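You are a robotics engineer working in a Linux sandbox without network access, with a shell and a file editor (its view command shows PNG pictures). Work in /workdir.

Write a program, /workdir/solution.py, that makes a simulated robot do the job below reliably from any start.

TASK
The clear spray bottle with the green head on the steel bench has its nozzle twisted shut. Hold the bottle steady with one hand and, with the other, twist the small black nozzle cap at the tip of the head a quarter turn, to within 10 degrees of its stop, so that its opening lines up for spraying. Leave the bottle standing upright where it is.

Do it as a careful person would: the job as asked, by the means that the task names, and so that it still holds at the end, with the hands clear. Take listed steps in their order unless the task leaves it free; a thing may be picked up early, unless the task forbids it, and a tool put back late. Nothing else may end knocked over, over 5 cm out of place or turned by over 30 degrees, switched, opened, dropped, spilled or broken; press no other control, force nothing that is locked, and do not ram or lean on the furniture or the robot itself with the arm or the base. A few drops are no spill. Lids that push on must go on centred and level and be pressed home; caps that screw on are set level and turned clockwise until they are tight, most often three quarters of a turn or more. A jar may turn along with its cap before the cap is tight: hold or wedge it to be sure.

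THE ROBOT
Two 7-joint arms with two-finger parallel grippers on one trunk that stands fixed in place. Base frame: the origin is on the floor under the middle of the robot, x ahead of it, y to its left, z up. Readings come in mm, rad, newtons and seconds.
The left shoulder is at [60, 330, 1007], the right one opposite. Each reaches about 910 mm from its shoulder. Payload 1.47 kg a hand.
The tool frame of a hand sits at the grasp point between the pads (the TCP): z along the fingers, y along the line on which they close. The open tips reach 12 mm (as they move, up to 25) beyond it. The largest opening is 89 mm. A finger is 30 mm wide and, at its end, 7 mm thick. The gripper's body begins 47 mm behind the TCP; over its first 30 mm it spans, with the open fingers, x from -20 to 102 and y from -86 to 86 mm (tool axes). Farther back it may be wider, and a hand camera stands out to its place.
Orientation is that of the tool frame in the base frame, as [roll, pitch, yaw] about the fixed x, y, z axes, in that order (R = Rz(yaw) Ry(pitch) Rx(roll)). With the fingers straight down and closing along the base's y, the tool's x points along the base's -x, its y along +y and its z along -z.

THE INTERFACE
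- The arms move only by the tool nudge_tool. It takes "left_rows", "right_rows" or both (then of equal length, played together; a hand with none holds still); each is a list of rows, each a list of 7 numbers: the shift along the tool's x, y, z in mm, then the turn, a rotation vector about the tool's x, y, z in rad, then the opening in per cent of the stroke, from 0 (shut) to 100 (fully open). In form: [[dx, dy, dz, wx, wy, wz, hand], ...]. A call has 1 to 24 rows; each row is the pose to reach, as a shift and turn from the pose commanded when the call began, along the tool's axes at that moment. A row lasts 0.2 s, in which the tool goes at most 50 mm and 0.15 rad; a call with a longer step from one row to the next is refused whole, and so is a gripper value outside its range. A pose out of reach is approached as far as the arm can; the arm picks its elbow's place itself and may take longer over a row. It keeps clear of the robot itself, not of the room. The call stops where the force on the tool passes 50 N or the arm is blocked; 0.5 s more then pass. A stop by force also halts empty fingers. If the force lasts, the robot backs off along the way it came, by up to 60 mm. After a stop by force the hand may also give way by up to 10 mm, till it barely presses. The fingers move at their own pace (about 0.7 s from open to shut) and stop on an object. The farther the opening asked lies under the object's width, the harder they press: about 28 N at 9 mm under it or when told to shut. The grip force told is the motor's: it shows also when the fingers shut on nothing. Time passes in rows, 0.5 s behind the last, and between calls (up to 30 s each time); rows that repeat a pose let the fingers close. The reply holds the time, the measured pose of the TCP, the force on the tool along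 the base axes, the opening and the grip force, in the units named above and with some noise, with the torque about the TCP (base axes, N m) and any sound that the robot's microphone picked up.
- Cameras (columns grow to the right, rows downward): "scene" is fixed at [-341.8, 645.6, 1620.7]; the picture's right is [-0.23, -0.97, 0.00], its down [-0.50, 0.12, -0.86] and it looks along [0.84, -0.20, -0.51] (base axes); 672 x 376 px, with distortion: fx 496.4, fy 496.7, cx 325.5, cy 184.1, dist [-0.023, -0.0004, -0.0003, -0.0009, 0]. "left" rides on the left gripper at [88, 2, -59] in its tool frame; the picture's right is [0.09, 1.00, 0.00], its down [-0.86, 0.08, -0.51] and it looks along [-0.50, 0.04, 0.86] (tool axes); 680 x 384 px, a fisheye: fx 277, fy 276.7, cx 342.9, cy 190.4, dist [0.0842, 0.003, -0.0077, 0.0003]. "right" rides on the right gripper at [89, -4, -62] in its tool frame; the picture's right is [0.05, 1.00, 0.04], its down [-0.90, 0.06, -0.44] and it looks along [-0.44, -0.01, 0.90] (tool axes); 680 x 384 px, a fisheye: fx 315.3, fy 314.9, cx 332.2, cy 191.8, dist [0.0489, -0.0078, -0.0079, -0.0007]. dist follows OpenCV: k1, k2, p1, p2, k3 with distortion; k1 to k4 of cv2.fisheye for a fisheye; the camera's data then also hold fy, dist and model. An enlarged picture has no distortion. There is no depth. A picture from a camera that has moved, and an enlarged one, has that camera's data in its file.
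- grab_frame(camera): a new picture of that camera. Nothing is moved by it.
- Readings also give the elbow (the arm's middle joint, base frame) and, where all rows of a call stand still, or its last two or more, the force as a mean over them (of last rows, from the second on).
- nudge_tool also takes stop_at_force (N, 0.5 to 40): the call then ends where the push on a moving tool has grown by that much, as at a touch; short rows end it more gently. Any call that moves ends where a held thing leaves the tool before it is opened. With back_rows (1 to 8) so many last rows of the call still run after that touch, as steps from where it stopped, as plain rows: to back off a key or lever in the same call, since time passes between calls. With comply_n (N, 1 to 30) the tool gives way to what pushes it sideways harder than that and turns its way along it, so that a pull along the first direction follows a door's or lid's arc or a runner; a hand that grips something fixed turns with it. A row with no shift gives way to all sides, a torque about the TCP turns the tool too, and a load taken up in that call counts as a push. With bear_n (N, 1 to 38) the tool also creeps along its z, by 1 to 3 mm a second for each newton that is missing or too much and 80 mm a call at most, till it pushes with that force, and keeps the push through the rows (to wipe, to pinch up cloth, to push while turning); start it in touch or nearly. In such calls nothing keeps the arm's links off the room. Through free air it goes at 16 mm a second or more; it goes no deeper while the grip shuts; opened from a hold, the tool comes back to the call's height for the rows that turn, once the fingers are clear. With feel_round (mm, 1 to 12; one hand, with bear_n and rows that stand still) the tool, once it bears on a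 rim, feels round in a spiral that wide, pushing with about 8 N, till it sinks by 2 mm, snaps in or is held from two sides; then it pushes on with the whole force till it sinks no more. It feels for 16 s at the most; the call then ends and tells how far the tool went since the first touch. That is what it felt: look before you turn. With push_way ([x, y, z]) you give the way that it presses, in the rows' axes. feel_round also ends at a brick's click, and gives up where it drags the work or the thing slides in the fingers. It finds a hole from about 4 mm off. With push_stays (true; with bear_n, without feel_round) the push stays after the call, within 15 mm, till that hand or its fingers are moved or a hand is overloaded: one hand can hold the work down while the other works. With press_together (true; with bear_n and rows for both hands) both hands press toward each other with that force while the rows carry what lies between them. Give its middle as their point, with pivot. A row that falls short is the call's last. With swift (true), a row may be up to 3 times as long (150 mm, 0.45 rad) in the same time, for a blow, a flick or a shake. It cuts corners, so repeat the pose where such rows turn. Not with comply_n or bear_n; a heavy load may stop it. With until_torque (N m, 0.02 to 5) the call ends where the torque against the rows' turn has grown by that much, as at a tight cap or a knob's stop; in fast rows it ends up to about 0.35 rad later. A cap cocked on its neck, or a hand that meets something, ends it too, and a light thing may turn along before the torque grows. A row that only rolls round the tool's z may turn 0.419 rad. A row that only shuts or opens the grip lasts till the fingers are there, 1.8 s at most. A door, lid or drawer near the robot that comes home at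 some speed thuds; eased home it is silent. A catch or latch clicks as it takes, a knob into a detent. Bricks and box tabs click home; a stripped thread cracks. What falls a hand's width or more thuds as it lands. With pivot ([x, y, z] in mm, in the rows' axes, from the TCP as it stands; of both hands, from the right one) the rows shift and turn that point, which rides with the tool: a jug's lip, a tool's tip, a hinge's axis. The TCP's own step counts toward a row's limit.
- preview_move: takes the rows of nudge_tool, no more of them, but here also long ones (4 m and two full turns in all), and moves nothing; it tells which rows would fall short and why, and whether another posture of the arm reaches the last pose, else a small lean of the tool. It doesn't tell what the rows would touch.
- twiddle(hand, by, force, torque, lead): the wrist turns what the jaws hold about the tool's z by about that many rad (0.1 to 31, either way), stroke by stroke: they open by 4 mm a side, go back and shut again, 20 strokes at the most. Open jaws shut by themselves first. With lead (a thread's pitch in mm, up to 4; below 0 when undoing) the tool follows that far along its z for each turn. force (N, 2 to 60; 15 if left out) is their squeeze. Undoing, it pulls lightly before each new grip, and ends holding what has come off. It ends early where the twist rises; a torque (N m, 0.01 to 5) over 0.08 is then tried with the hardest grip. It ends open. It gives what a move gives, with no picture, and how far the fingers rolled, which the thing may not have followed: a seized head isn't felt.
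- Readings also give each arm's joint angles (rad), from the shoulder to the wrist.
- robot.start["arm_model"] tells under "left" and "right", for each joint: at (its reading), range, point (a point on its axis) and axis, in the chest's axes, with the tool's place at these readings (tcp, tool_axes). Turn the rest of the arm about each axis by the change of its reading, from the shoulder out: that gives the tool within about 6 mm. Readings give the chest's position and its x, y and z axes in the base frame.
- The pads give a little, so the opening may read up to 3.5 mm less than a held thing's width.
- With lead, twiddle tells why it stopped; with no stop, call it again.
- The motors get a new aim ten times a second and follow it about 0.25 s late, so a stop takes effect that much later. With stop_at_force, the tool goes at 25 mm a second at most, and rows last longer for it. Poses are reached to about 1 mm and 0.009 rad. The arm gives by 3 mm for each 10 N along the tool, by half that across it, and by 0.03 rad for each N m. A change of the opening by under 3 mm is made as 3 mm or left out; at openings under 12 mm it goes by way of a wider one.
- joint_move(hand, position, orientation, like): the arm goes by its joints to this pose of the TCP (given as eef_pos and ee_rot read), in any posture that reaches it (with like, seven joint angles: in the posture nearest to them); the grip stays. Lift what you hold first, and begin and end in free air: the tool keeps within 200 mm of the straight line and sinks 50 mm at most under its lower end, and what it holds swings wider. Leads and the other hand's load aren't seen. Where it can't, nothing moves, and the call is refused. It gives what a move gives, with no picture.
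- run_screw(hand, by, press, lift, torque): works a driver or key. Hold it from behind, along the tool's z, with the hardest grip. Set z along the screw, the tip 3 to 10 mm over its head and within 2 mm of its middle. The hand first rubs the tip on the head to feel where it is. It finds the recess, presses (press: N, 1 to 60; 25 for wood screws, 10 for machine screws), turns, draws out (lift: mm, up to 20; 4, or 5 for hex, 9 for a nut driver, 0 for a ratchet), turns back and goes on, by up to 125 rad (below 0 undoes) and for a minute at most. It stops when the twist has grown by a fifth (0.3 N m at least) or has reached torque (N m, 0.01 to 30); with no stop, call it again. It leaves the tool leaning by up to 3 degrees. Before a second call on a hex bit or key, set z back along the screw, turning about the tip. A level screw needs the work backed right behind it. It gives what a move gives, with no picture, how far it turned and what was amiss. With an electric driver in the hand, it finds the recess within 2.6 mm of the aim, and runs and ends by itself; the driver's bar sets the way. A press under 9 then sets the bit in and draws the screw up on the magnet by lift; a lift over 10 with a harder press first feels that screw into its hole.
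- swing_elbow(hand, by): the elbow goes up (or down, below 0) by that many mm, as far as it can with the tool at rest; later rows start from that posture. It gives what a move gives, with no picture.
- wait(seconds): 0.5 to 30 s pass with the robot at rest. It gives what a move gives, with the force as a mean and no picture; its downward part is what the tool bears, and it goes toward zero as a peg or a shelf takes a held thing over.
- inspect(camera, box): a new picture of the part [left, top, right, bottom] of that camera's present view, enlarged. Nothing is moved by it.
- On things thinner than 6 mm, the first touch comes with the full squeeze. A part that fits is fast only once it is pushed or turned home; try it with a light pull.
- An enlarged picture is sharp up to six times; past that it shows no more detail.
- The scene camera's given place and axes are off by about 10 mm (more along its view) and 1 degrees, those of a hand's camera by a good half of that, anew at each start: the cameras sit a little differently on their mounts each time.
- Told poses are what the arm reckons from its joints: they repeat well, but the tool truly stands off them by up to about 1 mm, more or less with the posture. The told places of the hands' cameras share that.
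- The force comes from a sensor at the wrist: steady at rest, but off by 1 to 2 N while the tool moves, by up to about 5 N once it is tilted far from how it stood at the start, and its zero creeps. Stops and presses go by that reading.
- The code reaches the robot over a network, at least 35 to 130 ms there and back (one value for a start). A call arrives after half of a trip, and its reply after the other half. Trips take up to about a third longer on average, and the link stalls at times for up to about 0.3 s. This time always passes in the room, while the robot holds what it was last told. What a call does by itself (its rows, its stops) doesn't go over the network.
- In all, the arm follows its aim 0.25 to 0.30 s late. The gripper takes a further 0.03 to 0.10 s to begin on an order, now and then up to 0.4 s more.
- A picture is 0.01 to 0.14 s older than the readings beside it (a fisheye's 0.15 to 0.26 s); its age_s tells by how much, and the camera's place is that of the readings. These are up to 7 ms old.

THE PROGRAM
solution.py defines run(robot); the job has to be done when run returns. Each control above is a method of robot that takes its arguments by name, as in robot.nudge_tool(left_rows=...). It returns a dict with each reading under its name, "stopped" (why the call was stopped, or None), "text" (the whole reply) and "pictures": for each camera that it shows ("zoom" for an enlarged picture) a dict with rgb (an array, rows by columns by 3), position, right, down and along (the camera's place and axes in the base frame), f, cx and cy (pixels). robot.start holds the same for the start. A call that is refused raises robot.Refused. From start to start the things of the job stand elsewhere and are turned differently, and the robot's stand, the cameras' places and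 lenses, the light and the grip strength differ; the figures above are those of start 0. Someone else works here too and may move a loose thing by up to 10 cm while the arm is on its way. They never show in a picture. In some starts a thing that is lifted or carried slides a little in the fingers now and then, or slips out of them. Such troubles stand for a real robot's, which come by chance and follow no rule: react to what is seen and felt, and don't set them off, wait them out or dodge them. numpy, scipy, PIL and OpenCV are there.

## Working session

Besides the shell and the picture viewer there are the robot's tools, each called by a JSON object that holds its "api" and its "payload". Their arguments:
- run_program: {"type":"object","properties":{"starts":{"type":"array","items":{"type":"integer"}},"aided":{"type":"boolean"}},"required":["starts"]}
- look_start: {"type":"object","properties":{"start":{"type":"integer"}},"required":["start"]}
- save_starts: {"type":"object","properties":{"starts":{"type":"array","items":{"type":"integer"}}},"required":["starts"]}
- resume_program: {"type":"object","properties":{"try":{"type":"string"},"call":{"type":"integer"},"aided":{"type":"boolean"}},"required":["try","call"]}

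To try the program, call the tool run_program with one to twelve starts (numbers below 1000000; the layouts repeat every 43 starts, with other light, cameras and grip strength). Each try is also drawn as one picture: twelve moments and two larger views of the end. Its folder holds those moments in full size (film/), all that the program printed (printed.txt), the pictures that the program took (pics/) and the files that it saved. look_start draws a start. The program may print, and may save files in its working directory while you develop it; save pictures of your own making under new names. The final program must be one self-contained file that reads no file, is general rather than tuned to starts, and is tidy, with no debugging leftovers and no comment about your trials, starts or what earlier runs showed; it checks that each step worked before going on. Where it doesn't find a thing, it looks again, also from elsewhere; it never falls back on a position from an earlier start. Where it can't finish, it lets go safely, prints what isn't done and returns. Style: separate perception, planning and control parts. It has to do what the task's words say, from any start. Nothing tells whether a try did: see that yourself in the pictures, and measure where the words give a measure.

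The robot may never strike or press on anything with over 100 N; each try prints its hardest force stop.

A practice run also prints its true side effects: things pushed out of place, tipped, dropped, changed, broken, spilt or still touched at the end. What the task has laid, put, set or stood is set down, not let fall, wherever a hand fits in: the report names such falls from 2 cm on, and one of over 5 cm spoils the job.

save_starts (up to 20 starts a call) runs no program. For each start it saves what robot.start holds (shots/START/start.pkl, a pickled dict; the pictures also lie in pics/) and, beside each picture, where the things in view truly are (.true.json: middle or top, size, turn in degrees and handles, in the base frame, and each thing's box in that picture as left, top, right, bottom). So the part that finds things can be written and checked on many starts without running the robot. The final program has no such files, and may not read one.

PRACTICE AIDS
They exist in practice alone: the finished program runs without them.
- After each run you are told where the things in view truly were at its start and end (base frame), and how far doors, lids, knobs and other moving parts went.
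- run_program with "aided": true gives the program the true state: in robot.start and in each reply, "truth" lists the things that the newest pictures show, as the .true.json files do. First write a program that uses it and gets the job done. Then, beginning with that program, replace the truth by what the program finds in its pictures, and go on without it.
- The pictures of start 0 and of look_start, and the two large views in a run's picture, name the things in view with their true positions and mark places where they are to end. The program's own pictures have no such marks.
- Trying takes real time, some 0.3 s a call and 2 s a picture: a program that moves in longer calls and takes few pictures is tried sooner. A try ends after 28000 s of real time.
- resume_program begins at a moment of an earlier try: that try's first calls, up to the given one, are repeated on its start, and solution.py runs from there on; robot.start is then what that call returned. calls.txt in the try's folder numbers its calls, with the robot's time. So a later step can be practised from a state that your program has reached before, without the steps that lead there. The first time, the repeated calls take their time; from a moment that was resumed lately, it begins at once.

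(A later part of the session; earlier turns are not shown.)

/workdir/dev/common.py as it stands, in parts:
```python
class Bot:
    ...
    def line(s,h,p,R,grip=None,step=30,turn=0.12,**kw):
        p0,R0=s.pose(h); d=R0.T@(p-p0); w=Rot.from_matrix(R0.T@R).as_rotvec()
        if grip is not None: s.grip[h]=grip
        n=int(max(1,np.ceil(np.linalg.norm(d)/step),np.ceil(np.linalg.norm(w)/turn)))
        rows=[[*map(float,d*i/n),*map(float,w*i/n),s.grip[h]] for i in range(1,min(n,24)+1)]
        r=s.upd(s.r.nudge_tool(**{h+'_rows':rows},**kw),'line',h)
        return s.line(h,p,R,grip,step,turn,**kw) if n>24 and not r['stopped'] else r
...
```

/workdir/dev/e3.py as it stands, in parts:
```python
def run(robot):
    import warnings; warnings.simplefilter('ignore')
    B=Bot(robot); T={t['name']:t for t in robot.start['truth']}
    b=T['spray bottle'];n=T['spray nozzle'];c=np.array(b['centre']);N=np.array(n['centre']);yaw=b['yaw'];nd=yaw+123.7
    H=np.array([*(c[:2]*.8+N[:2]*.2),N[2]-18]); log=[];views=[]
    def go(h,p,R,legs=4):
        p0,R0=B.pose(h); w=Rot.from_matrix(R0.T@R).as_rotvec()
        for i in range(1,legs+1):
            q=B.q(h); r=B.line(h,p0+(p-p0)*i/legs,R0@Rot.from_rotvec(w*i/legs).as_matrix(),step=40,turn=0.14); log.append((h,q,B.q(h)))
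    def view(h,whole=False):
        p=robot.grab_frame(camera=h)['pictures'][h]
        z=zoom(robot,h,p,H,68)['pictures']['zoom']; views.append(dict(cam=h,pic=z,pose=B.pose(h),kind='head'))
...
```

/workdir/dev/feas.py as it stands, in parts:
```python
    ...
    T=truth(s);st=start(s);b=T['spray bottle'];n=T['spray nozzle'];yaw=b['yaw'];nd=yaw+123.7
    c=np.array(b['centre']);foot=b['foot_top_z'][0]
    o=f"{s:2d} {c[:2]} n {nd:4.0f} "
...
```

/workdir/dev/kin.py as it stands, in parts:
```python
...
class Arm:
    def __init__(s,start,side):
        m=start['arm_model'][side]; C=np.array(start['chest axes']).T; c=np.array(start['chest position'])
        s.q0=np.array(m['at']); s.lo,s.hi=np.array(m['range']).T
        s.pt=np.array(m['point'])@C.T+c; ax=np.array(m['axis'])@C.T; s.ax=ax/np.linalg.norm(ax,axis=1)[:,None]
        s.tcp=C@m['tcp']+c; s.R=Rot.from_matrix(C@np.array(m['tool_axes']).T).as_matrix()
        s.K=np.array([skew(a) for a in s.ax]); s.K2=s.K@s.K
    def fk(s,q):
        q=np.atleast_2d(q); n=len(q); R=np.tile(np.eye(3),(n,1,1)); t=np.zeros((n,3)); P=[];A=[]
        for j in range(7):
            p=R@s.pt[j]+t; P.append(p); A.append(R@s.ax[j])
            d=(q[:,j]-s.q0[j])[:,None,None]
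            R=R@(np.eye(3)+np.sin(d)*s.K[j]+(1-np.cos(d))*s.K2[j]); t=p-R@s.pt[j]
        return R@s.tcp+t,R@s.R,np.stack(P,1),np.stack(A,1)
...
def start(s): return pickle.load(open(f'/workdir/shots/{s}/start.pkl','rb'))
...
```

View /workdir/v/z.png

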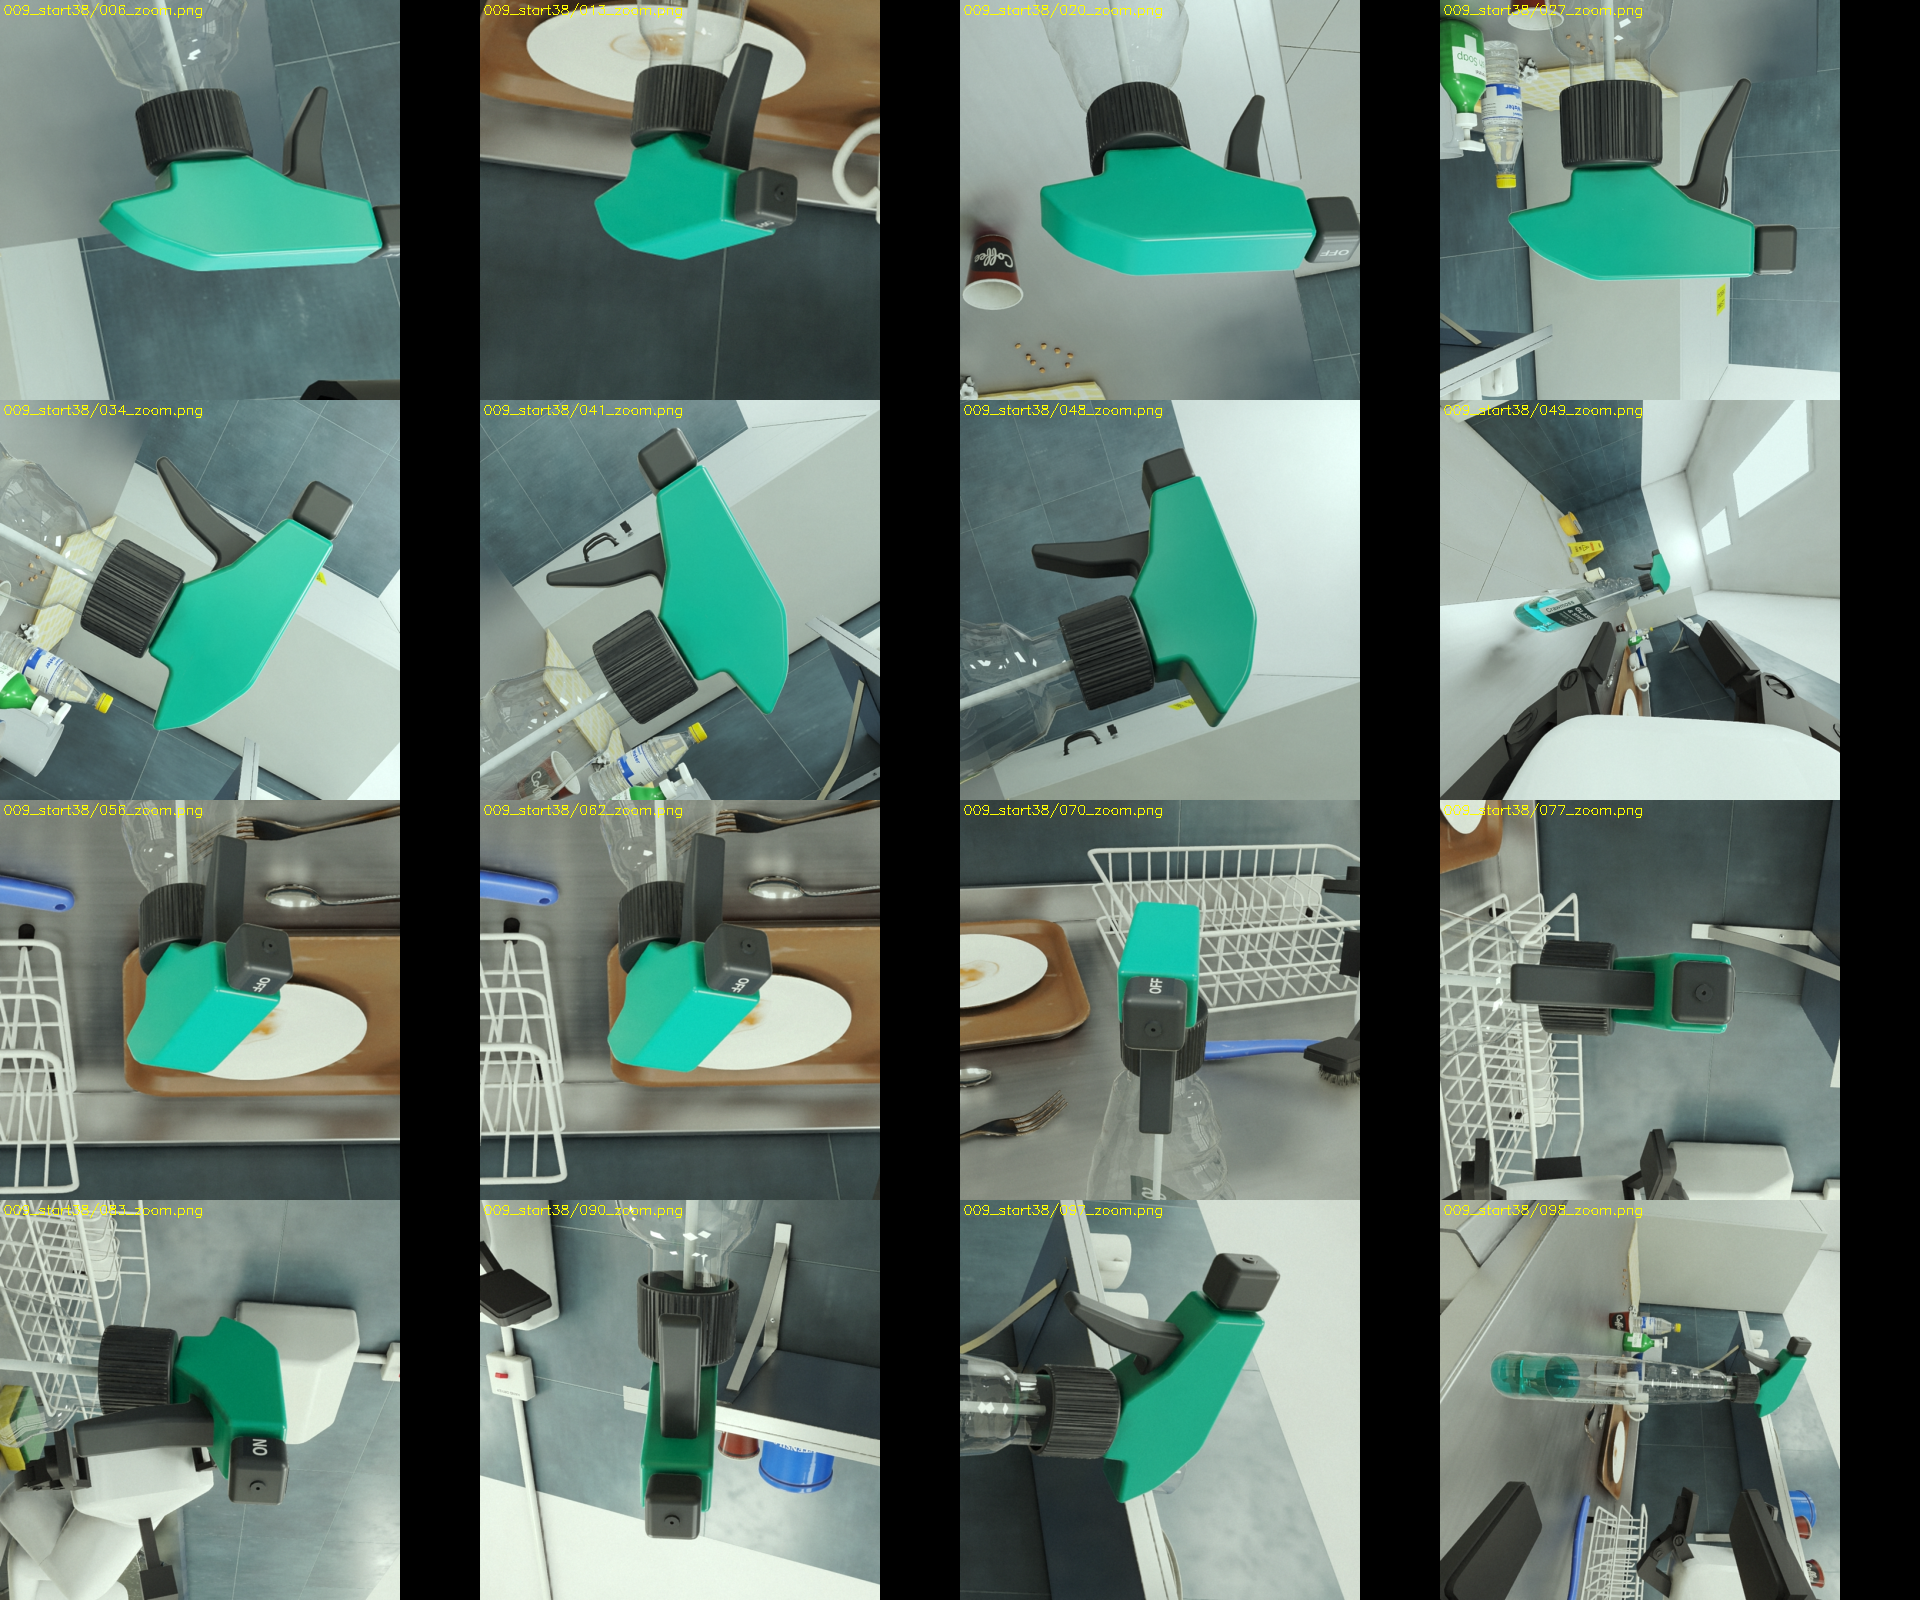

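```bash
cd /workdir; sed 's/ F .* q / q /; s/line //' runs/009_start38/printed.txt | head -48; cd dev; cat > t2.py <<'E'
from kin import *
import cv2
D=pickle.load(open('../runs/009_start38/data.pkl','rb'));T=D['T']
b=T['spray bottle'];n=T['spray nozzle'];c=np.array(b['centre']);N=np.array(n['centre']);yaw=b['yaw'];nd=np.radians(yaw+123.7)
s=(N[2]-b['foot_top_z'][0])/270
def warp(p,O,u,v,ur,vr,k):
    U,V=np.meshgrid(np.arange(ur[0]*k,ur[1]*k)/k,np.arange(vr[1]*k,vr[0]*k,-1)/k)
    d=O+s*U[...,None]*u+s*V[...,None]*v-p['position'];z=d@p['along']
    im=cv2.remap(p['rgb'][:,:,::-1].copy(),(p['cx']+p['f']*(d@p['right'])/z).astype('f4'),(p['cy']+p['f']*(d@p['down'])/z).astype('f4'),1)
    for x in range(ur[0],ur[1],10):
        cv2.line(im,((x-ur[0])*k,0),((x-ur[0])*k,3000),(0,200,255),1);cv2.putText(im,str(x),((x-ur[0])*k,10),0,.35,(0,0,255))
    for y in range(vr[0],vr[1],10):
        cv2.line(im,(0,(vr[1]-y)*k),(3000,(vr[1]-y)*k),(0,200,255),1);cv2.putText(im,str(y),(0,(vr[1]-y)*k),0,.35,(0,0,255))
    return im
u=np.array([np.cos(nd),np.sin(nd),0]);z=np.array([0,0,1.]);w=np.cross(z,u)
O=np.array([*c[:2],N[2]])
p=D['views'][3]['pic']
a=np.vstack([warp(p,O+w*9*s,u,z,(-50,70),(-60,20),6),warp(p,O,u,z,(-50,70),(-60,20),6)])
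p=D['views'][7]['pic'];y=np.radians(yaw);ul=np.array([np.cos(y),np.sin(y),0]);F=np.array([*c[:2],b['foot_top_z'][0]])
cv2.imwrite('../v/z.png',np.hstack([a,warp(p,F,ul,z,(-60,60),(-20,300),3),warp(D['views'][-1]['pic'],F,np.cross(z,ul),z,(-60,60),(-20,300),3)]))
for v in D['views']: print(v['cam'],v['pic']['f'],v['pic']['cx'],v['pic']['cy'],v['pic']['rgb'].shape,(v['pose'][1].T@v['pic']['along']).round(3))
E
python3 t2.py
```

```text
right t 1.0 [300.4, -182.3, 1314.7] q [0.883, -0.422, -0.14, 1.403, -0.157, 2.03, -2.508] stop None
right t 2.1 [310.5, -232.6, 1319.4] q [0.878, -0.607, -0.157, 1.571, -0.278, 1.899, -2.613] stop None
right t 3.1 [321.0, -279.6, 1325.5] q [0.883, -0.766, -0.197, 1.693, -0.377, 1.785, -2.721] stop None
right t 4.2 [329.7, -330.2, 1329.9] q [0.888, -0.946, -0.241, 1.827, -0.483, 1.653, -2.819] stop None
left t 5.5 [307.5, 142.1, 1313.0] q [0.646, -0.349, 0.031, 1.367, -0.042, 1.979, -2.613] stop None
left t 6.5 [314.9, 171.8, 1320.1] q [0.667, -0.508, -0.024, 1.527, -0.093, 1.827, -2.789] stop None
left t 7.5 [322.2, 200.3, 1324.8] q [0.738, -0.677, -0.101, 1.7, -0.152, 1.656, -2.934] stop None
left t 8.6 [330.0, 230.4, 1329.8] q [0.932, -0.848, -0.215, 1.829, -0.283, 1.534, -3.004] stop None
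right t 10.1 [404.7, -249.3, 1323.9] q [0.977, -0.642, -0.33, 1.686, -0.415, 1.559, -2.81] stop None
right t 11.5 [479.7, -166.7, 1316.4] q [1.058, -0.272, -0.473, 1.417, -0.265, 1.518, -2.899] stop None
right t 13.6 [554.3, -87.0, 1313.1] q [0.745, 0.262, -0.389, 0.819, 0.072, 1.679, -3.06] stop None
right t 14.5 [567.6, -71.3, 1309.7] q [0.581, 0.525, -0.279, 0.37, 0.131, 1.878, -3.054] stop None
right t 16.8 [563.1, -62.3, 1291.5] q [0.859, 0.024, -0.342, 1.302, -0.089, 1.244, -2.962] stop None
right t 17.9 [557.6, -53.6, 1275.5] q [0.878, -0.171, -0.288, 1.684, -0.269, 0.86, -2.831] stop None
right t 18.9 [554.6, -44.1, 1258.7] q [0.827, -0.267, -0.243, 1.95, -0.457, 0.511, -2.662] stop None
right t 20.0 [549.1, -36.1, 1240.5] q [0.602, -0.29, -0.094, 2.124, -0.871, 0.18, -2.255] stop None
right t 21.2 [554.1, -49.0, 1233.0] q [0.719, -0.302, -0.251, 2.197, -0.635, 0.045, -2.297] stop None
right t 22.5 [558.9, -59.8, 1225.6] q [0.983, -0.326, -0.515, 2.264, -0.414, -0.072, -2.353] stop None
right t 23.6 [563.7, -72.3, 1217.4] q [1.29, -0.401, -0.81, 2.32, -0.291, -0.173, -2.34] stop None
right t 24.8 [568.9, -85.5, 1210.8] q [1.517, -0.506, -1.031, 2.365, -0.246, -0.284, -2.283] stop None
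right t 26.0 [569.1, -84.8, 1195.4] q [1.717, -0.611, -1.206, 2.416, -0.213, -0.438, -2.203] stop None
right t 27.2 [568.5, -85.7, 1180.1] q [1.881, -0.744, -1.328, 2.461, -0.175, -0.597, -2.149] stop None
right t 28.4 [569.0, -84.4, 1165.2] q [2.03, -0.878, -1.431, 2.484, -0.169, -0.763, -2.07] stop None
right t 29.5 [568.6, -85.1, 1148.8] q [2.155, -1.07, -1.496, 2.499, -0.19, -0.911, -2.023] stop None
right t 30.7 [595.9, -109.2, 1125.5] q [2.023, -1.468, -1.545, 2.353, -0.682, -0.349, -2.032] stop None
right t 31.8 [604.3, -115.6, 1123.3] q [2.014, -1.627, -1.494, 2.279, -0.773, -0.122, -2.075] stop stopped in row 2 (right hand): the arm was blocked (forearm on something outside); the commanded pose is now the measured one
right t 33.4 [597.8, -124.2, 1138.8] q [1.983, -1.628, -1.459, 2.292, -0.778, -0.086, -2.07] stop stopped in row 2 (right hand): the arm was blocked (forearm on something outside); the commanded pose is now the measured one
right t 34.4 [600.7, -127.5, 1137.7] q [1.984, -1.686, -1.435, 2.264, -0.791, 0.003, -2.11] stop stopped in row 2 (right hand): the arm was blocked (forearm on something outside); the commanded pose is now the measured one
left t 36.0 [410.0, 176.8, 1323.3] q [1.393, -0.628, -0.52, 1.604, -0.41, 1.56, -3.06] stop None
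left t 37.2 [488.0, 123.8, 1317.2] q [2.361, -0.693, -0.972, 1.168, -0.827, 1.841, -3.063] stop None
left t 38.5 [515.6, 105.8, 1315.6] q [2.939, -0.941, -0.651, 0.897, -1.562, 2.248, -3.067] stop None
left t 39.5 [516.6, 105.7, 1314.7] q [2.915, -0.93, -0.684, 0.902, -1.515, 2.222, -3.056] stop None
left t 40.6 [516.9, 104.5, 1313.8] q [2.915, -0.932, -0.688, 0.908, -1.517, 2.22, -3.065] stop None
left t 41.4 [517.2, 105.8, 1311.8] q [2.906, -0.942, -0.682, 0.923, -1.513, 2.22, -3.06] stop None
left t 42.3 [517.4, 105.0, 1311.1] q [2.906, -0.944, -0.684, 0.927, -1.513, 2.218, -3.058] stop None
left t 43.1 [518.5, 105.3, 1309.1] q [2.902, -0.955, -0.677, 0.932, -1.508, 2.215, -3.061] stop None
left t 45.4 [539.8, 110.5, 1277.9] q [2.913, -1.072, -0.627, 0.766, -1.337, 2.183, -2.452] stop None
left t 47.4 [561.7, 113.7, 1246.3] q [2.798, -1.489, -0.461, 1.143, -1.227, 1.948, -1.693] stop None
left t 49.4 [583.6, 118.4, 1213.3] q [2.513, -1.82, -0.667, 1.646, -1.134, 1.389, -1.045] stop None
left t 51.4 [605.5, 122.2, 1182.3] q [2.133, -1.744, -1.103, 2.011, -1.178, 0.67, -0.312] stop None
left t 52.9 [593.1, 113.3, 1182.1] q [2.068, -1.7, -1.208, 2.114, -1.258, 0.436, 0.175] stop None
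left t 54.2 [580.4, 103.8, 1180.8] q [2.009, -1.531, -1.33, 2.162, -1.587, 0.175, 0.963] stop None
left t 55.4 [566.7, 94.3, 1180.8] q [2.039, -1.651, -1.257, 2.201, -2.051, 0.328, 1.747] stop None
left t 56.8 [554.5, 85.8, 1180.8] q [2.07, -1.74, -1.169, 2.297, -2.258, 0.576, 2.311] stop None
left t 57.8 [567.9, 94.7, 1178.5] q [2.051, -1.695, -1.237, 2.208, -1.953, 0.379, 2.025] stop None
left t 58.8 [580.9, 105.5, 1181.4] q [2.046, -1.67, -1.255, 2.164, -1.466, 0.326, 1.555] stop None
left t 59.8 [594.1, 113.9, 1180.1] q [2.11, -1.806, -1.176, 2.094, -1.182, 0.485, 1.204] stop None
left t 60.8 [607.8, 122.9, 1180.7] q [2.173, -1.838, -1.107, 1.965, -0.923, 0.66, 0.956] stop None
right 2146.7 -1037.9 185.9 (680, 680, 3) [-0.541 -0.062  0.839]
left 2462.8 727.7 -116.8 (680, 680, 3) [-0.471  0.065  0.88 ]
right 1209.9 5.2 355.5 (680, 680, 3) [-0.541 -0.059  0.839]
right 896.9 252.7 538.6 (680, 680, 3) [-0.54 -0.06  0.84]
right 889.5 258.2 545.7 (680, 680, 3) [-0.541 -0.06   0.839]
right 895.8 252.8 540.2 (680, 680, 3) [-0.539 -0.061  0.84 ]
right 963.9 189.1 609.2 (680, 680, 3) [-0.539 -0.06   0.84 ]
right 158.5 339.9 339.9 (680, 680, 3) [-0.539 -0.06   0.84 ]
left 1476.2 267.3 69.8 (680, 680, 3) [-0.47   0.064  0.88 ]
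left 1456.5 257.2 53.8 (680, 680, 3) [-0.469  0.063  0.881]
left 906.0 425.3 446.1 (680, 680, 3) [-0.471  0.061  0.88 ]
left 920.8 435.3 442.1 (680, 680, 3) [-0.47   0.061  0.881]
left 910.3 432.8 444.8 (680, 680, 3) [-0.47   0.061  0.881]
left 914.7 433.2 447.0 (680, 680, 3) [-0.47   0.062  0.88 ]
left 1149.6 -178.4 496.3 (680, 680, 3) [-0.471  0.064  0.88 ]
left 375.3 395.8 364.8 (680, 680, 3) [-0.471  0.064  0.88 ]
```

View /workdir/v/z.png

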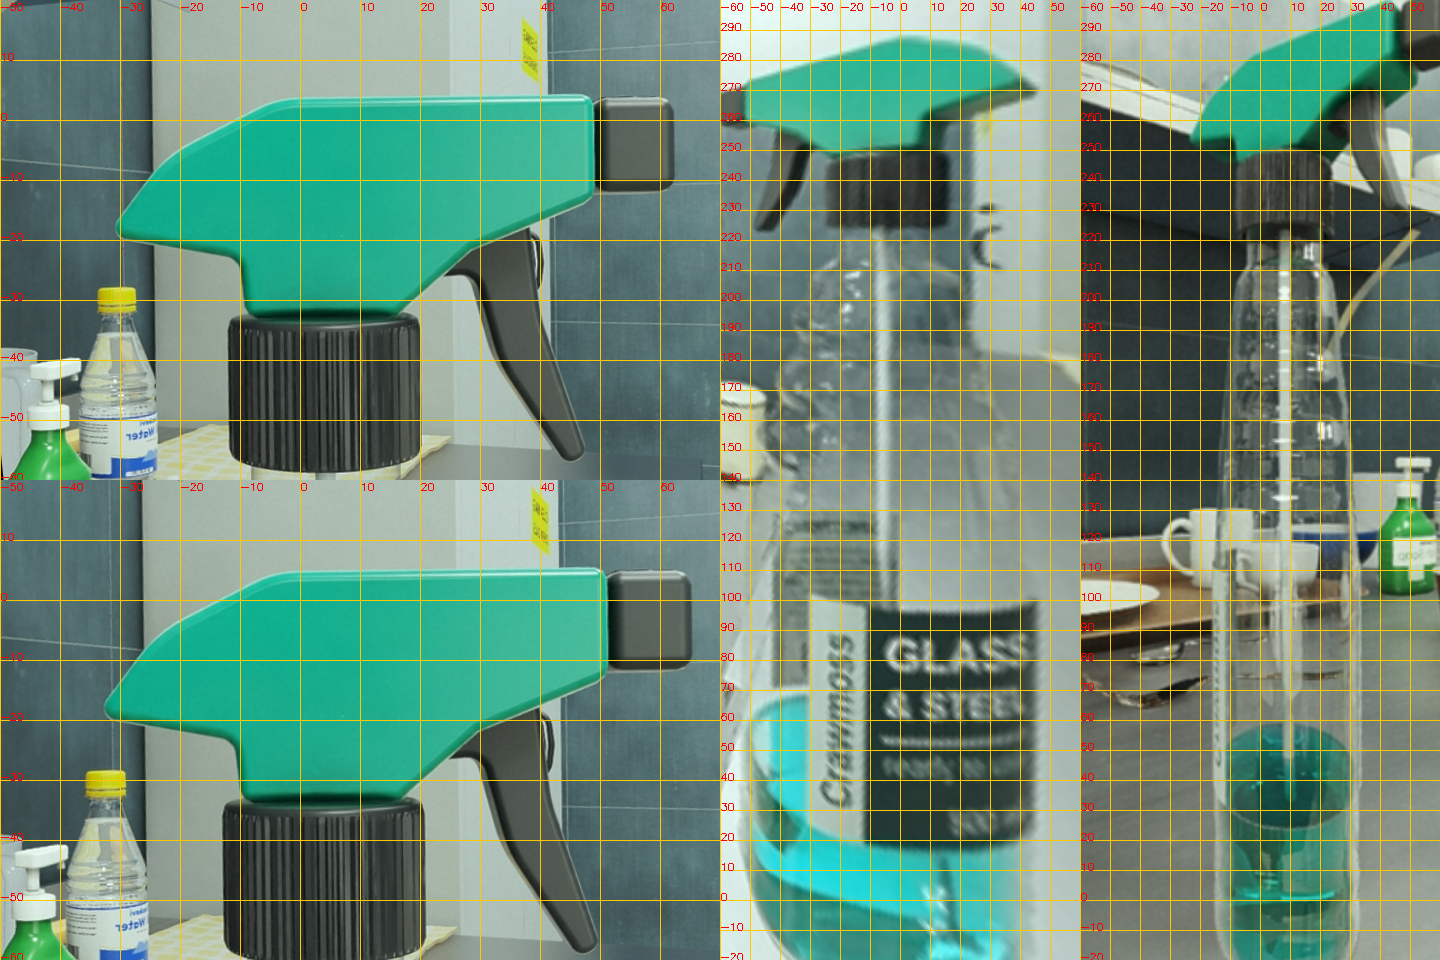

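```bash
cd /workdir/dev; cat > t3.py <<'E'
from kin import *
import re,glob
np.set_printoptions(precision=2,suppress=True,linewidth=220)
def load(run):
    s=int(run.split('start')[1]);st=start(s%43);A={h:Arm(st,h) for h in('left','right')};last={h:np.array(st[h+'_joint angles']) for h in A};t0=0;out=[]
    for l in open(run+'/printed.txt'):
        m=re.match(r'(\w+) (left|right) t ([\d.]+) .* q (\[.*?\]) stop (.*)',l)
        if not m: continue
        h=m[2];q=np.array(eval(m[4]));t=float(m[3])
        if m[1] in('line','turn') and m[5]=='None': out.append((h,A[h],last[h],q,t-t0))
        last[h]=q;t0=t
    return out
def jac(a,q):
    p,R,P,A=a.fk(q);return p[0],R[0],np.concatenate([np.cross(A,p[:,None]-P)/1000,A],2)[0].T,P[0]
def track(a,q0,q1,n=12):
    p0,R0,_,_=jac(a,q0);p1,R1,_,_=jac(a,q1);w=Rot.from_matrix(R0.T@R1).as_rotvec();q=q0.copy()
    for i in range(1,n+1):
        for k in range(2):
            p,R,J,_=jac(a,q)
            e=np.r_[(p0+(p1-p0)*i/n-p)/1000,Rot.from_matrix(R0@Rot.from_rotvec(w*i/n).as_matrix()@R.T).as_rotvec()]
            q=q+J.T@np.linalg.solve(J@J.T+1e-6*np.eye(6),e)
    return q
if __name__=='__main__':
  for run in ['../runs/007_start33','../runs/009_start38']:
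    for h,a,q0,q1,dt in load(run):
        q=track(a,q0,q1);N=np.linalg.svd(jac(a,q1)[2])[2][-1];N*=np.sign(N[2])
        print(h[0],'%.1f'%dt,q1,q1-q,'null %.3f'%(N@(q1-q)),'elbow',jac(a,q1)[3][3].round())
E
python3 t3.py
```

```text
r 1.0 [ 0.43  0.18 -0.12  2.12  2.67  0.79 -2.77] [-0. -0.  0. -0. -0. -0. -0.] null 0.001 elbow [ 157. -292. 1286.]
l 1.0 [-0.45  0.67  1.58  2.    0.69 -1.1  -1.21] [ 0.  0.  0. -0. -0. -0. -0.] null 0.006 elbow [ 246.  360. 1237.]
r 3.6 [ 0.46  0.38 -0.1   1.83  2.7   0.7  -2.75] [ 0.  0. -0.  0.  0.  0.  0.] null -0.000 elbow [ 203. -265. 1260.]
l 1.4 [-0.37  0.68  1.5   1.9   0.67 -1.05 -1.23] [ 0.   -0.01 -0.01  0.    0.    0.01  0.01] null -0.019 elbow [ 254.  350. 1232.]
l 1.8 [-0.29  0.71  1.42  1.81  0.66 -1.01 -1.25] [ 0.   -0.01 -0.01  0.    0.    0.    0.01] null -0.015 elbow [ 263.  337. 1224.]
l 1.7 [-0.28  0.65  1.36  1.81  0.67 -0.98 -1.42] [-0.    0.01  0.01 -0.   -0.   -0.01 -0.01] null 0.022 elbow [ 253.  332. 1233.]
l 1.7 [-0.25  0.58  1.27  1.83  0.68 -0.94 -1.56] [ 0.01 -0.01 -0.01  0.    0.    0.01  0.01] null -0.024 elbow [ 240.  324. 1244.]
l 1.5 [-0.22  0.53  1.2   1.84  0.68 -0.9  -1.73] [-0.    0.    0.01 -0.    0.   -0.   -0.01] null 0.011 elbow [ 230.  318. 1251.]
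l 1.7 [-0.18  0.47  1.11  1.85  0.68 -0.87 -1.89] [ 0.01 -0.01 -0.01  0.   -0.    0.    0.01] null -0.021 elbow [ 219.  311. 1258.]
l 1.5 [-0.14  0.44  1.05  1.86  0.67 -0.85 -2.08] [-0.01  0.01  0.02 -0.    0.   -0.01 -0.01] null 0.026 elbow [ 213.  306. 1261.]
l 1.7 [-0.09  0.4   0.96  1.87  0.67 -0.83 -2.25] [ 0.01 -0.01 -0.01  0.   -0.    0.    0.01] null -0.021 elbow [ 205.  299. 1265.]
l 2.0 [-0.04  0.37  0.88  1.88  0.65 -0.81 -2.42] [ 0.01 -0.01 -0.01  0.   -0.    0.    0.01] null -0.021 elbow [ 199.  294. 1267.]
l 1.0 [-0.16  0.19  0.97  2.09  0.65 -0.82 -2.28] [-0.02  0.01  0.03 -0.    0.   -0.   -0.01] null 0.040 elbow [ 151.  301. 1289.]
r 1.4 [ 0.42  0.07 -0.13  2.27  2.64  0.82 -2.78] [ 0.  0. -0.  0.  0.  0.  0.] null -0.000 elbow [ 128. -308. 1296.]
r 1.0 [ 0.88 -0.42 -0.14  1.4  -0.16  2.03 -2.51] [-0.  0.  0.  0.  0. -0. -0.] null 0.005 elbow [  20. -391. 1296.]
r 1.1 [ 0.88 -0.61 -0.16  1.57 -0.28  1.9  -2.61] [-0.  0.  0.  0.  0. -0. -0.] null 0.001 elbow [ -13. -431. 1278.]
r 1.0 [ 0.88 -0.77 -0.2   1.69 -0.38  1.78 -2.72] [-0.  0.  0.  0.  0. -0. -0.] null 0.000 elbow [ -37. -465. 1254.]
r 1.1 [ 0.89 -0.95 -0.24  1.83 -0.48  1.65 -2.82] [-0.  0.  0.  0.  0. -0. -0.] null 0.001 elbow [ -61. -499. 1220.]
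l 1.3 [ 0.65 -0.35  0.03  1.37 -0.04  1.98 -2.61] [-0. -0.  0.  0.  0. -0. -0.] null 0.001 elbow [  18.  359. 1301.]
l 1.0 [ 0.67 -0.51 -0.02  1.53 -0.09  1.83 -2.79] [ 0. -0. -0. -0. -0.  0.  0.] null -0.002 elbow [ -15.  391. 1289.]
l 1.0 [ 0.74 -0.68 -0.1   1.7  -0.15  1.66 -2.93] [ 0.04 -0.   -0.01 -0.   -0.02  0.    0.02] null -0.047 elbow [ -42.  430. 1268.]
l 1.1 [ 0.93 -0.85 -0.21  1.83 -0.28  1.53 -3.  ] [ 0.15 -0.02 -0.04 -0.01 -0.1   0.02  0.09] null -0.204 elbow [ -42.  486. 1240.]
r 1.5 [ 0.98 -0.64 -0.33  1.69 -0.41  1.56 -2.81] [-0.  0.  0.  0.  0. -0. -0.] null 0.005 elbow [  -2. -452. 1272.]
r 1.4 [ 1.06 -0.27 -0.47  1.42 -0.27  1.52 -2.9 ] [-0.01  0.    0.01  0.    0.   -0.   -0.  ] null 0.010 elbow [  64. -371. 1302.]
r 2.1 [ 0.74  0.26 -0.39  0.82  0.07  1.68 -3.06] [-0.15 -0.02  0.24  0.   -0.1  -0.01  0.04] null 0.305 elbow [ 164. -261. 1278.]
r 0.9 [ 0.58  0.53 -0.28  0.37  0.13  1.88 -3.05] [-0.04  0.03  0.09 -0.07 -0.04  0.03  0.01] null 0.107 elbow [ 227. -238. 1236.]
r 2.3 [ 0.86  0.02 -0.34  1.3  -0.09  1.24 -2.96] [ 0.47 -0.96 -0.05  1.8  -0.4  -0.81 -0.  ] null -0.351 elbow [ 110. -299. 1299.]
r 1.1 [ 0.88 -0.17 -0.29  1.68 -0.27  0.86 -2.83] [-0.  0.  0.  0.  0. -0. -0.] null 0.003 elbow [  71. -340. 1305.]
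r 1.0 [ 0.83 -0.27 -0.24  1.95 -0.46  0.51 -2.66] [-0.  0.  0.  0.  0. -0. -0.] null 0.001 elbow [  50. -359. 1303.]
r 1.1 [ 0.6  -0.29 -0.09  2.12 -0.87  0.18 -2.25] [ 0. -0. -0. -0. -0.  0.  0.] null -0.002 elbow [  35. -353. 1303.]
r 1.2 [ 0.72 -0.3  -0.25  2.2  -0.64  0.04 -2.3 ] [-0.  0.  0.  0.  0. -0. -0.] null 0.007 elbow [  40. -365. 1302.]
r 1.3 [ 0.98 -0.33 -0.52  2.26 -0.41 -0.07 -2.35] [ 0. -0. -0. -0. -0.  0.  0.] null -0.005 elbow [  53. -386. 1300.]
r 1.1 [ 1.29 -0.4  -0.81  2.32 -0.29 -0.17 -2.34] [ 0.    0.   -0.   -0.   -0.01  0.    0.01] null -0.009 elbow [  74. -418. 1291.]
r 1.2 [ 1.52 -0.51 -1.03  2.37 -0.25 -0.28 -2.28] [-0.    0.   -0.   -0.   -0.01 -0.    0.01] null -0.015 elbow [  99. -451. 1277.]
r 1.2 [ 1.72 -0.61 -1.21  2.42 -0.21 -0.44 -2.2 ] [-0.    0.   -0.   -0.   -0.01 -0.    0.01] null -0.016 elbow [ 131. -474. 1258.]
r 1.2 [ 1.88 -0.74 -1.33  2.46 -0.17 -0.6  -2.15] [ 0.   -0.01  0.    0.    0.01  0.   -0.01] null 0.017 elbow [ 166. -495. 1232.]
r 1.2 [ 2.03 -0.88 -1.43  2.48 -0.17 -0.76 -2.07] [-0.    0.01 -0.   -0.   -0.01 -0.    0.01] null -0.017 elbow [ 205. -505. 1200.]
r 1.1 [ 2.15 -1.07 -1.5   2.5  -0.19 -0.91 -2.02] [ 0.   -0.02  0.01  0.    0.01  0.   -0.02] null 0.029 elbow [ 244. -514. 1152.]
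r 1.2 [ 2.02 -1.47 -1.54  2.35 -0.68 -0.35 -2.03] [ 0.    0.01 -0.01 -0.   -0.03 -0.    0.03] null -0.042 elbow [ 235. -569. 1039.]
l 1.6 [ 1.39 -0.63 -0.52  1.6  -0.41  1.56 -3.06] [ 0.32 -0.09 -0.12 -0.01 -0.2   0.06  0.15] null -0.432 elbow [  62.  468. 1271.]
l 1.2 [ 2.36 -0.69 -0.97  1.17 -0.83  1.84 -3.06] [ 0.67 -0.49  0.11 -0.05 -0.74  0.24  0.39] null 1.155 elbow [ 207.  415. 1252.]
l 1.3 [ 2.94 -0.94 -0.65  0.9  -1.56  2.25 -3.07] [ 0.33 -0.29  0.54 -0.04 -0.72  0.35  0.12] null 1.055 elbow [ 274.  341. 1214.]
l 1.0 [ 2.92 -0.93 -0.68  0.9  -1.51  2.22 -3.06] [-0.02  0.01 -0.03  0.    0.05 -0.02 -0.  ] null -0.068 elbow [ 273.  345. 1215.]
l 1.1 [ 2.92 -0.93 -0.69  0.91 -1.52  2.22 -3.06] [-0.  0. -0.  0.  0. -0. -0.] null -0.001 elbow [ 273.  345. 1215.]
l 0.8 [ 2.91 -0.94 -0.68  0.92 -1.51  2.22 -3.06] [-0.  0. -0.  0.  0. -0. -0.] null -0.001 elbow [ 275.  347. 1213.]
l 0.9 [ 2.91 -0.94 -0.68  0.93 -1.51  2.22 -3.06] [-0.  0. -0.  0.  0. -0. -0.] null -0.001 elbow [ 275.  347. 1212.]
l 0.8 [ 2.9  -0.95 -0.68  0.93 -1.51  2.21 -3.06] [-0.  0. -0.  0.  0. -0. -0.] null -0.000 elbow [ 277.  349. 1210.]
l 2.3 [ 2.91 -1.07 -0.63  0.77 -1.34  2.18 -2.45] [-0.01  0.01 -0.03  0.    0.04 -0.02 -0.  ] null -0.052 elbow [ 298.  354. 1185.]
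l 2.0 [ 2.8  -1.49 -0.46  1.14 -1.23  1.95 -1.69] [ 0.01 -0.01  0.02 -0.   -0.02  0.01  0.  ] null 0.036 elbow [ 339.  405. 1078.]
l 2.0 [ 2.51 -1.82 -0.67  1.65 -1.13  1.39 -1.04] [-0.18  0.1  -0.22  0.01  0.19 -0.18 -0.05] null -0.402 elbow [317. 477. 975.]
l 2.0 [ 2.13 -1.74 -1.1   2.01 -1.18  0.67 -0.31] [-0.23  0.3  -0.28  0.02  0.31 -0.33 -0.08] null -0.649 elbow [256. 553. 980.]
l 1.5 [ 2.07 -1.7  -1.21  2.11 -1.26  0.44  0.17] [-0.01  0.01 -0.01  0.    0.02 -0.01 -0.01] null -0.027 elbow [243. 564. 988.]
l 1.3 [ 2.01 -1.53 -1.33  2.16 -1.59  0.17  0.96] [ 0.01 -0.03  0.01  0.   -0.02  0.03 -0.  ] null 0.052 elbow [ 230.  573. 1032.]
l 1.2 [ 2.04 -1.65 -1.26  2.2  -2.05  0.33  1.75] [-0.    0.01 -0.   -0.   -0.   -0.01  0.01] null -0.021 elbow [ 237.  569. 1000.]
l 1.4 [ 2.07 -1.74 -1.17  2.3  -2.26  0.58  2.31] [-0.02  0.06 -0.02 -0.01 -0.   -0.05  0.05] null -0.096 elbow [242. 563. 978.]
l 1.0 [ 2.05 -1.7  -1.24  2.21 -1.95  0.38  2.02] [-0.    0.01 -0.   -0.    0.   -0.    0.  ] null -0.008 elbow [239. 567. 988.]
l 1.0 [ 2.05 -1.67 -1.25  2.16 -1.47  0.33  1.55] [-0.02  0.04 -0.02  0.    0.03 -0.04 -0.01] null -0.075 elbow [238. 568. 995.]
l 1.0 [ 2.11 -1.81 -1.18  2.09 -1.18  0.48  1.2 ] [-0.01  0.01 -0.01  0.    0.02 -0.01 -0.01] null -0.026 elbow [250. 554. 959.]
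l 1.0 [ 2.17 -1.84 -1.11  1.97 -0.92  0.66  0.96] [-0.02  0.04 -0.03  0.01  0.06 -0.04 -0.03] null -0.092 elbow [262. 541. 953.]
l 1.5 [ 2.1  -1.73 -1.19  2.02 -0.78  0.51  1.26] [-0.02  0.05 -0.03  0.01  0.09 -0.04 -0.05] null -0.126 elbow [251. 557. 979.]
l 1.3 [ 2.07 -1.67 -1.23  2.06 -0.67  0.41  1.59] [ 0.   -0.    0.   -0.   -0.01  0.    0.  ] null 0.009 elbow [243. 564. 996.]
l 1.2 [ 2.02 -1.56 -1.28  2.11 -0.53  0.28  1.9 ] [-0.    0.01 -0.    0.    0.02 -0.01 -0.02] null -0.032 elbow [ 232.  572. 1026.]
l 1.3 [ 1.99 -1.46 -1.29  2.15 -0.38  0.2   2.22] [ 0.   -0.01 -0.   -0.   -0.02  0.    0.02] null -0.028 elbow [ 223.  575. 1053.]
l 1.8 [ 1.83 -0.81 -1.35  2.39 -0.38 -0.26  2.33] [ 0.   -0.    0.    0.    0.02  0.   -0.02] null 0.031 elbow [ 161.  515. 1217.]
l 1.4 [ 1.19 -0.18 -0.55  2.52  0.28 -0.55  2.07] [ 0.01 -0.   -0.01 -0.    0.   -0.   -0.  ] null -0.009 elbow [  82.  349. 1304.]
l 1.5 [ 1.23  0.17 -0.19  2.27  1.17 -0.97  1.3 ] [-0.01 -0.    0.01 -0.   -0.   -0.   -0.  ] null 0.012 elbow [ 103.  238. 1287.]
l 1.5 [ 1.29  0.62 -0.13  1.88  1.44 -1.39  0.94] [-0.04 -0.    0.05 -0.   -0.02 -0.02 -0.  ] null 0.066 elbow [ 125.  127. 1215.]
```

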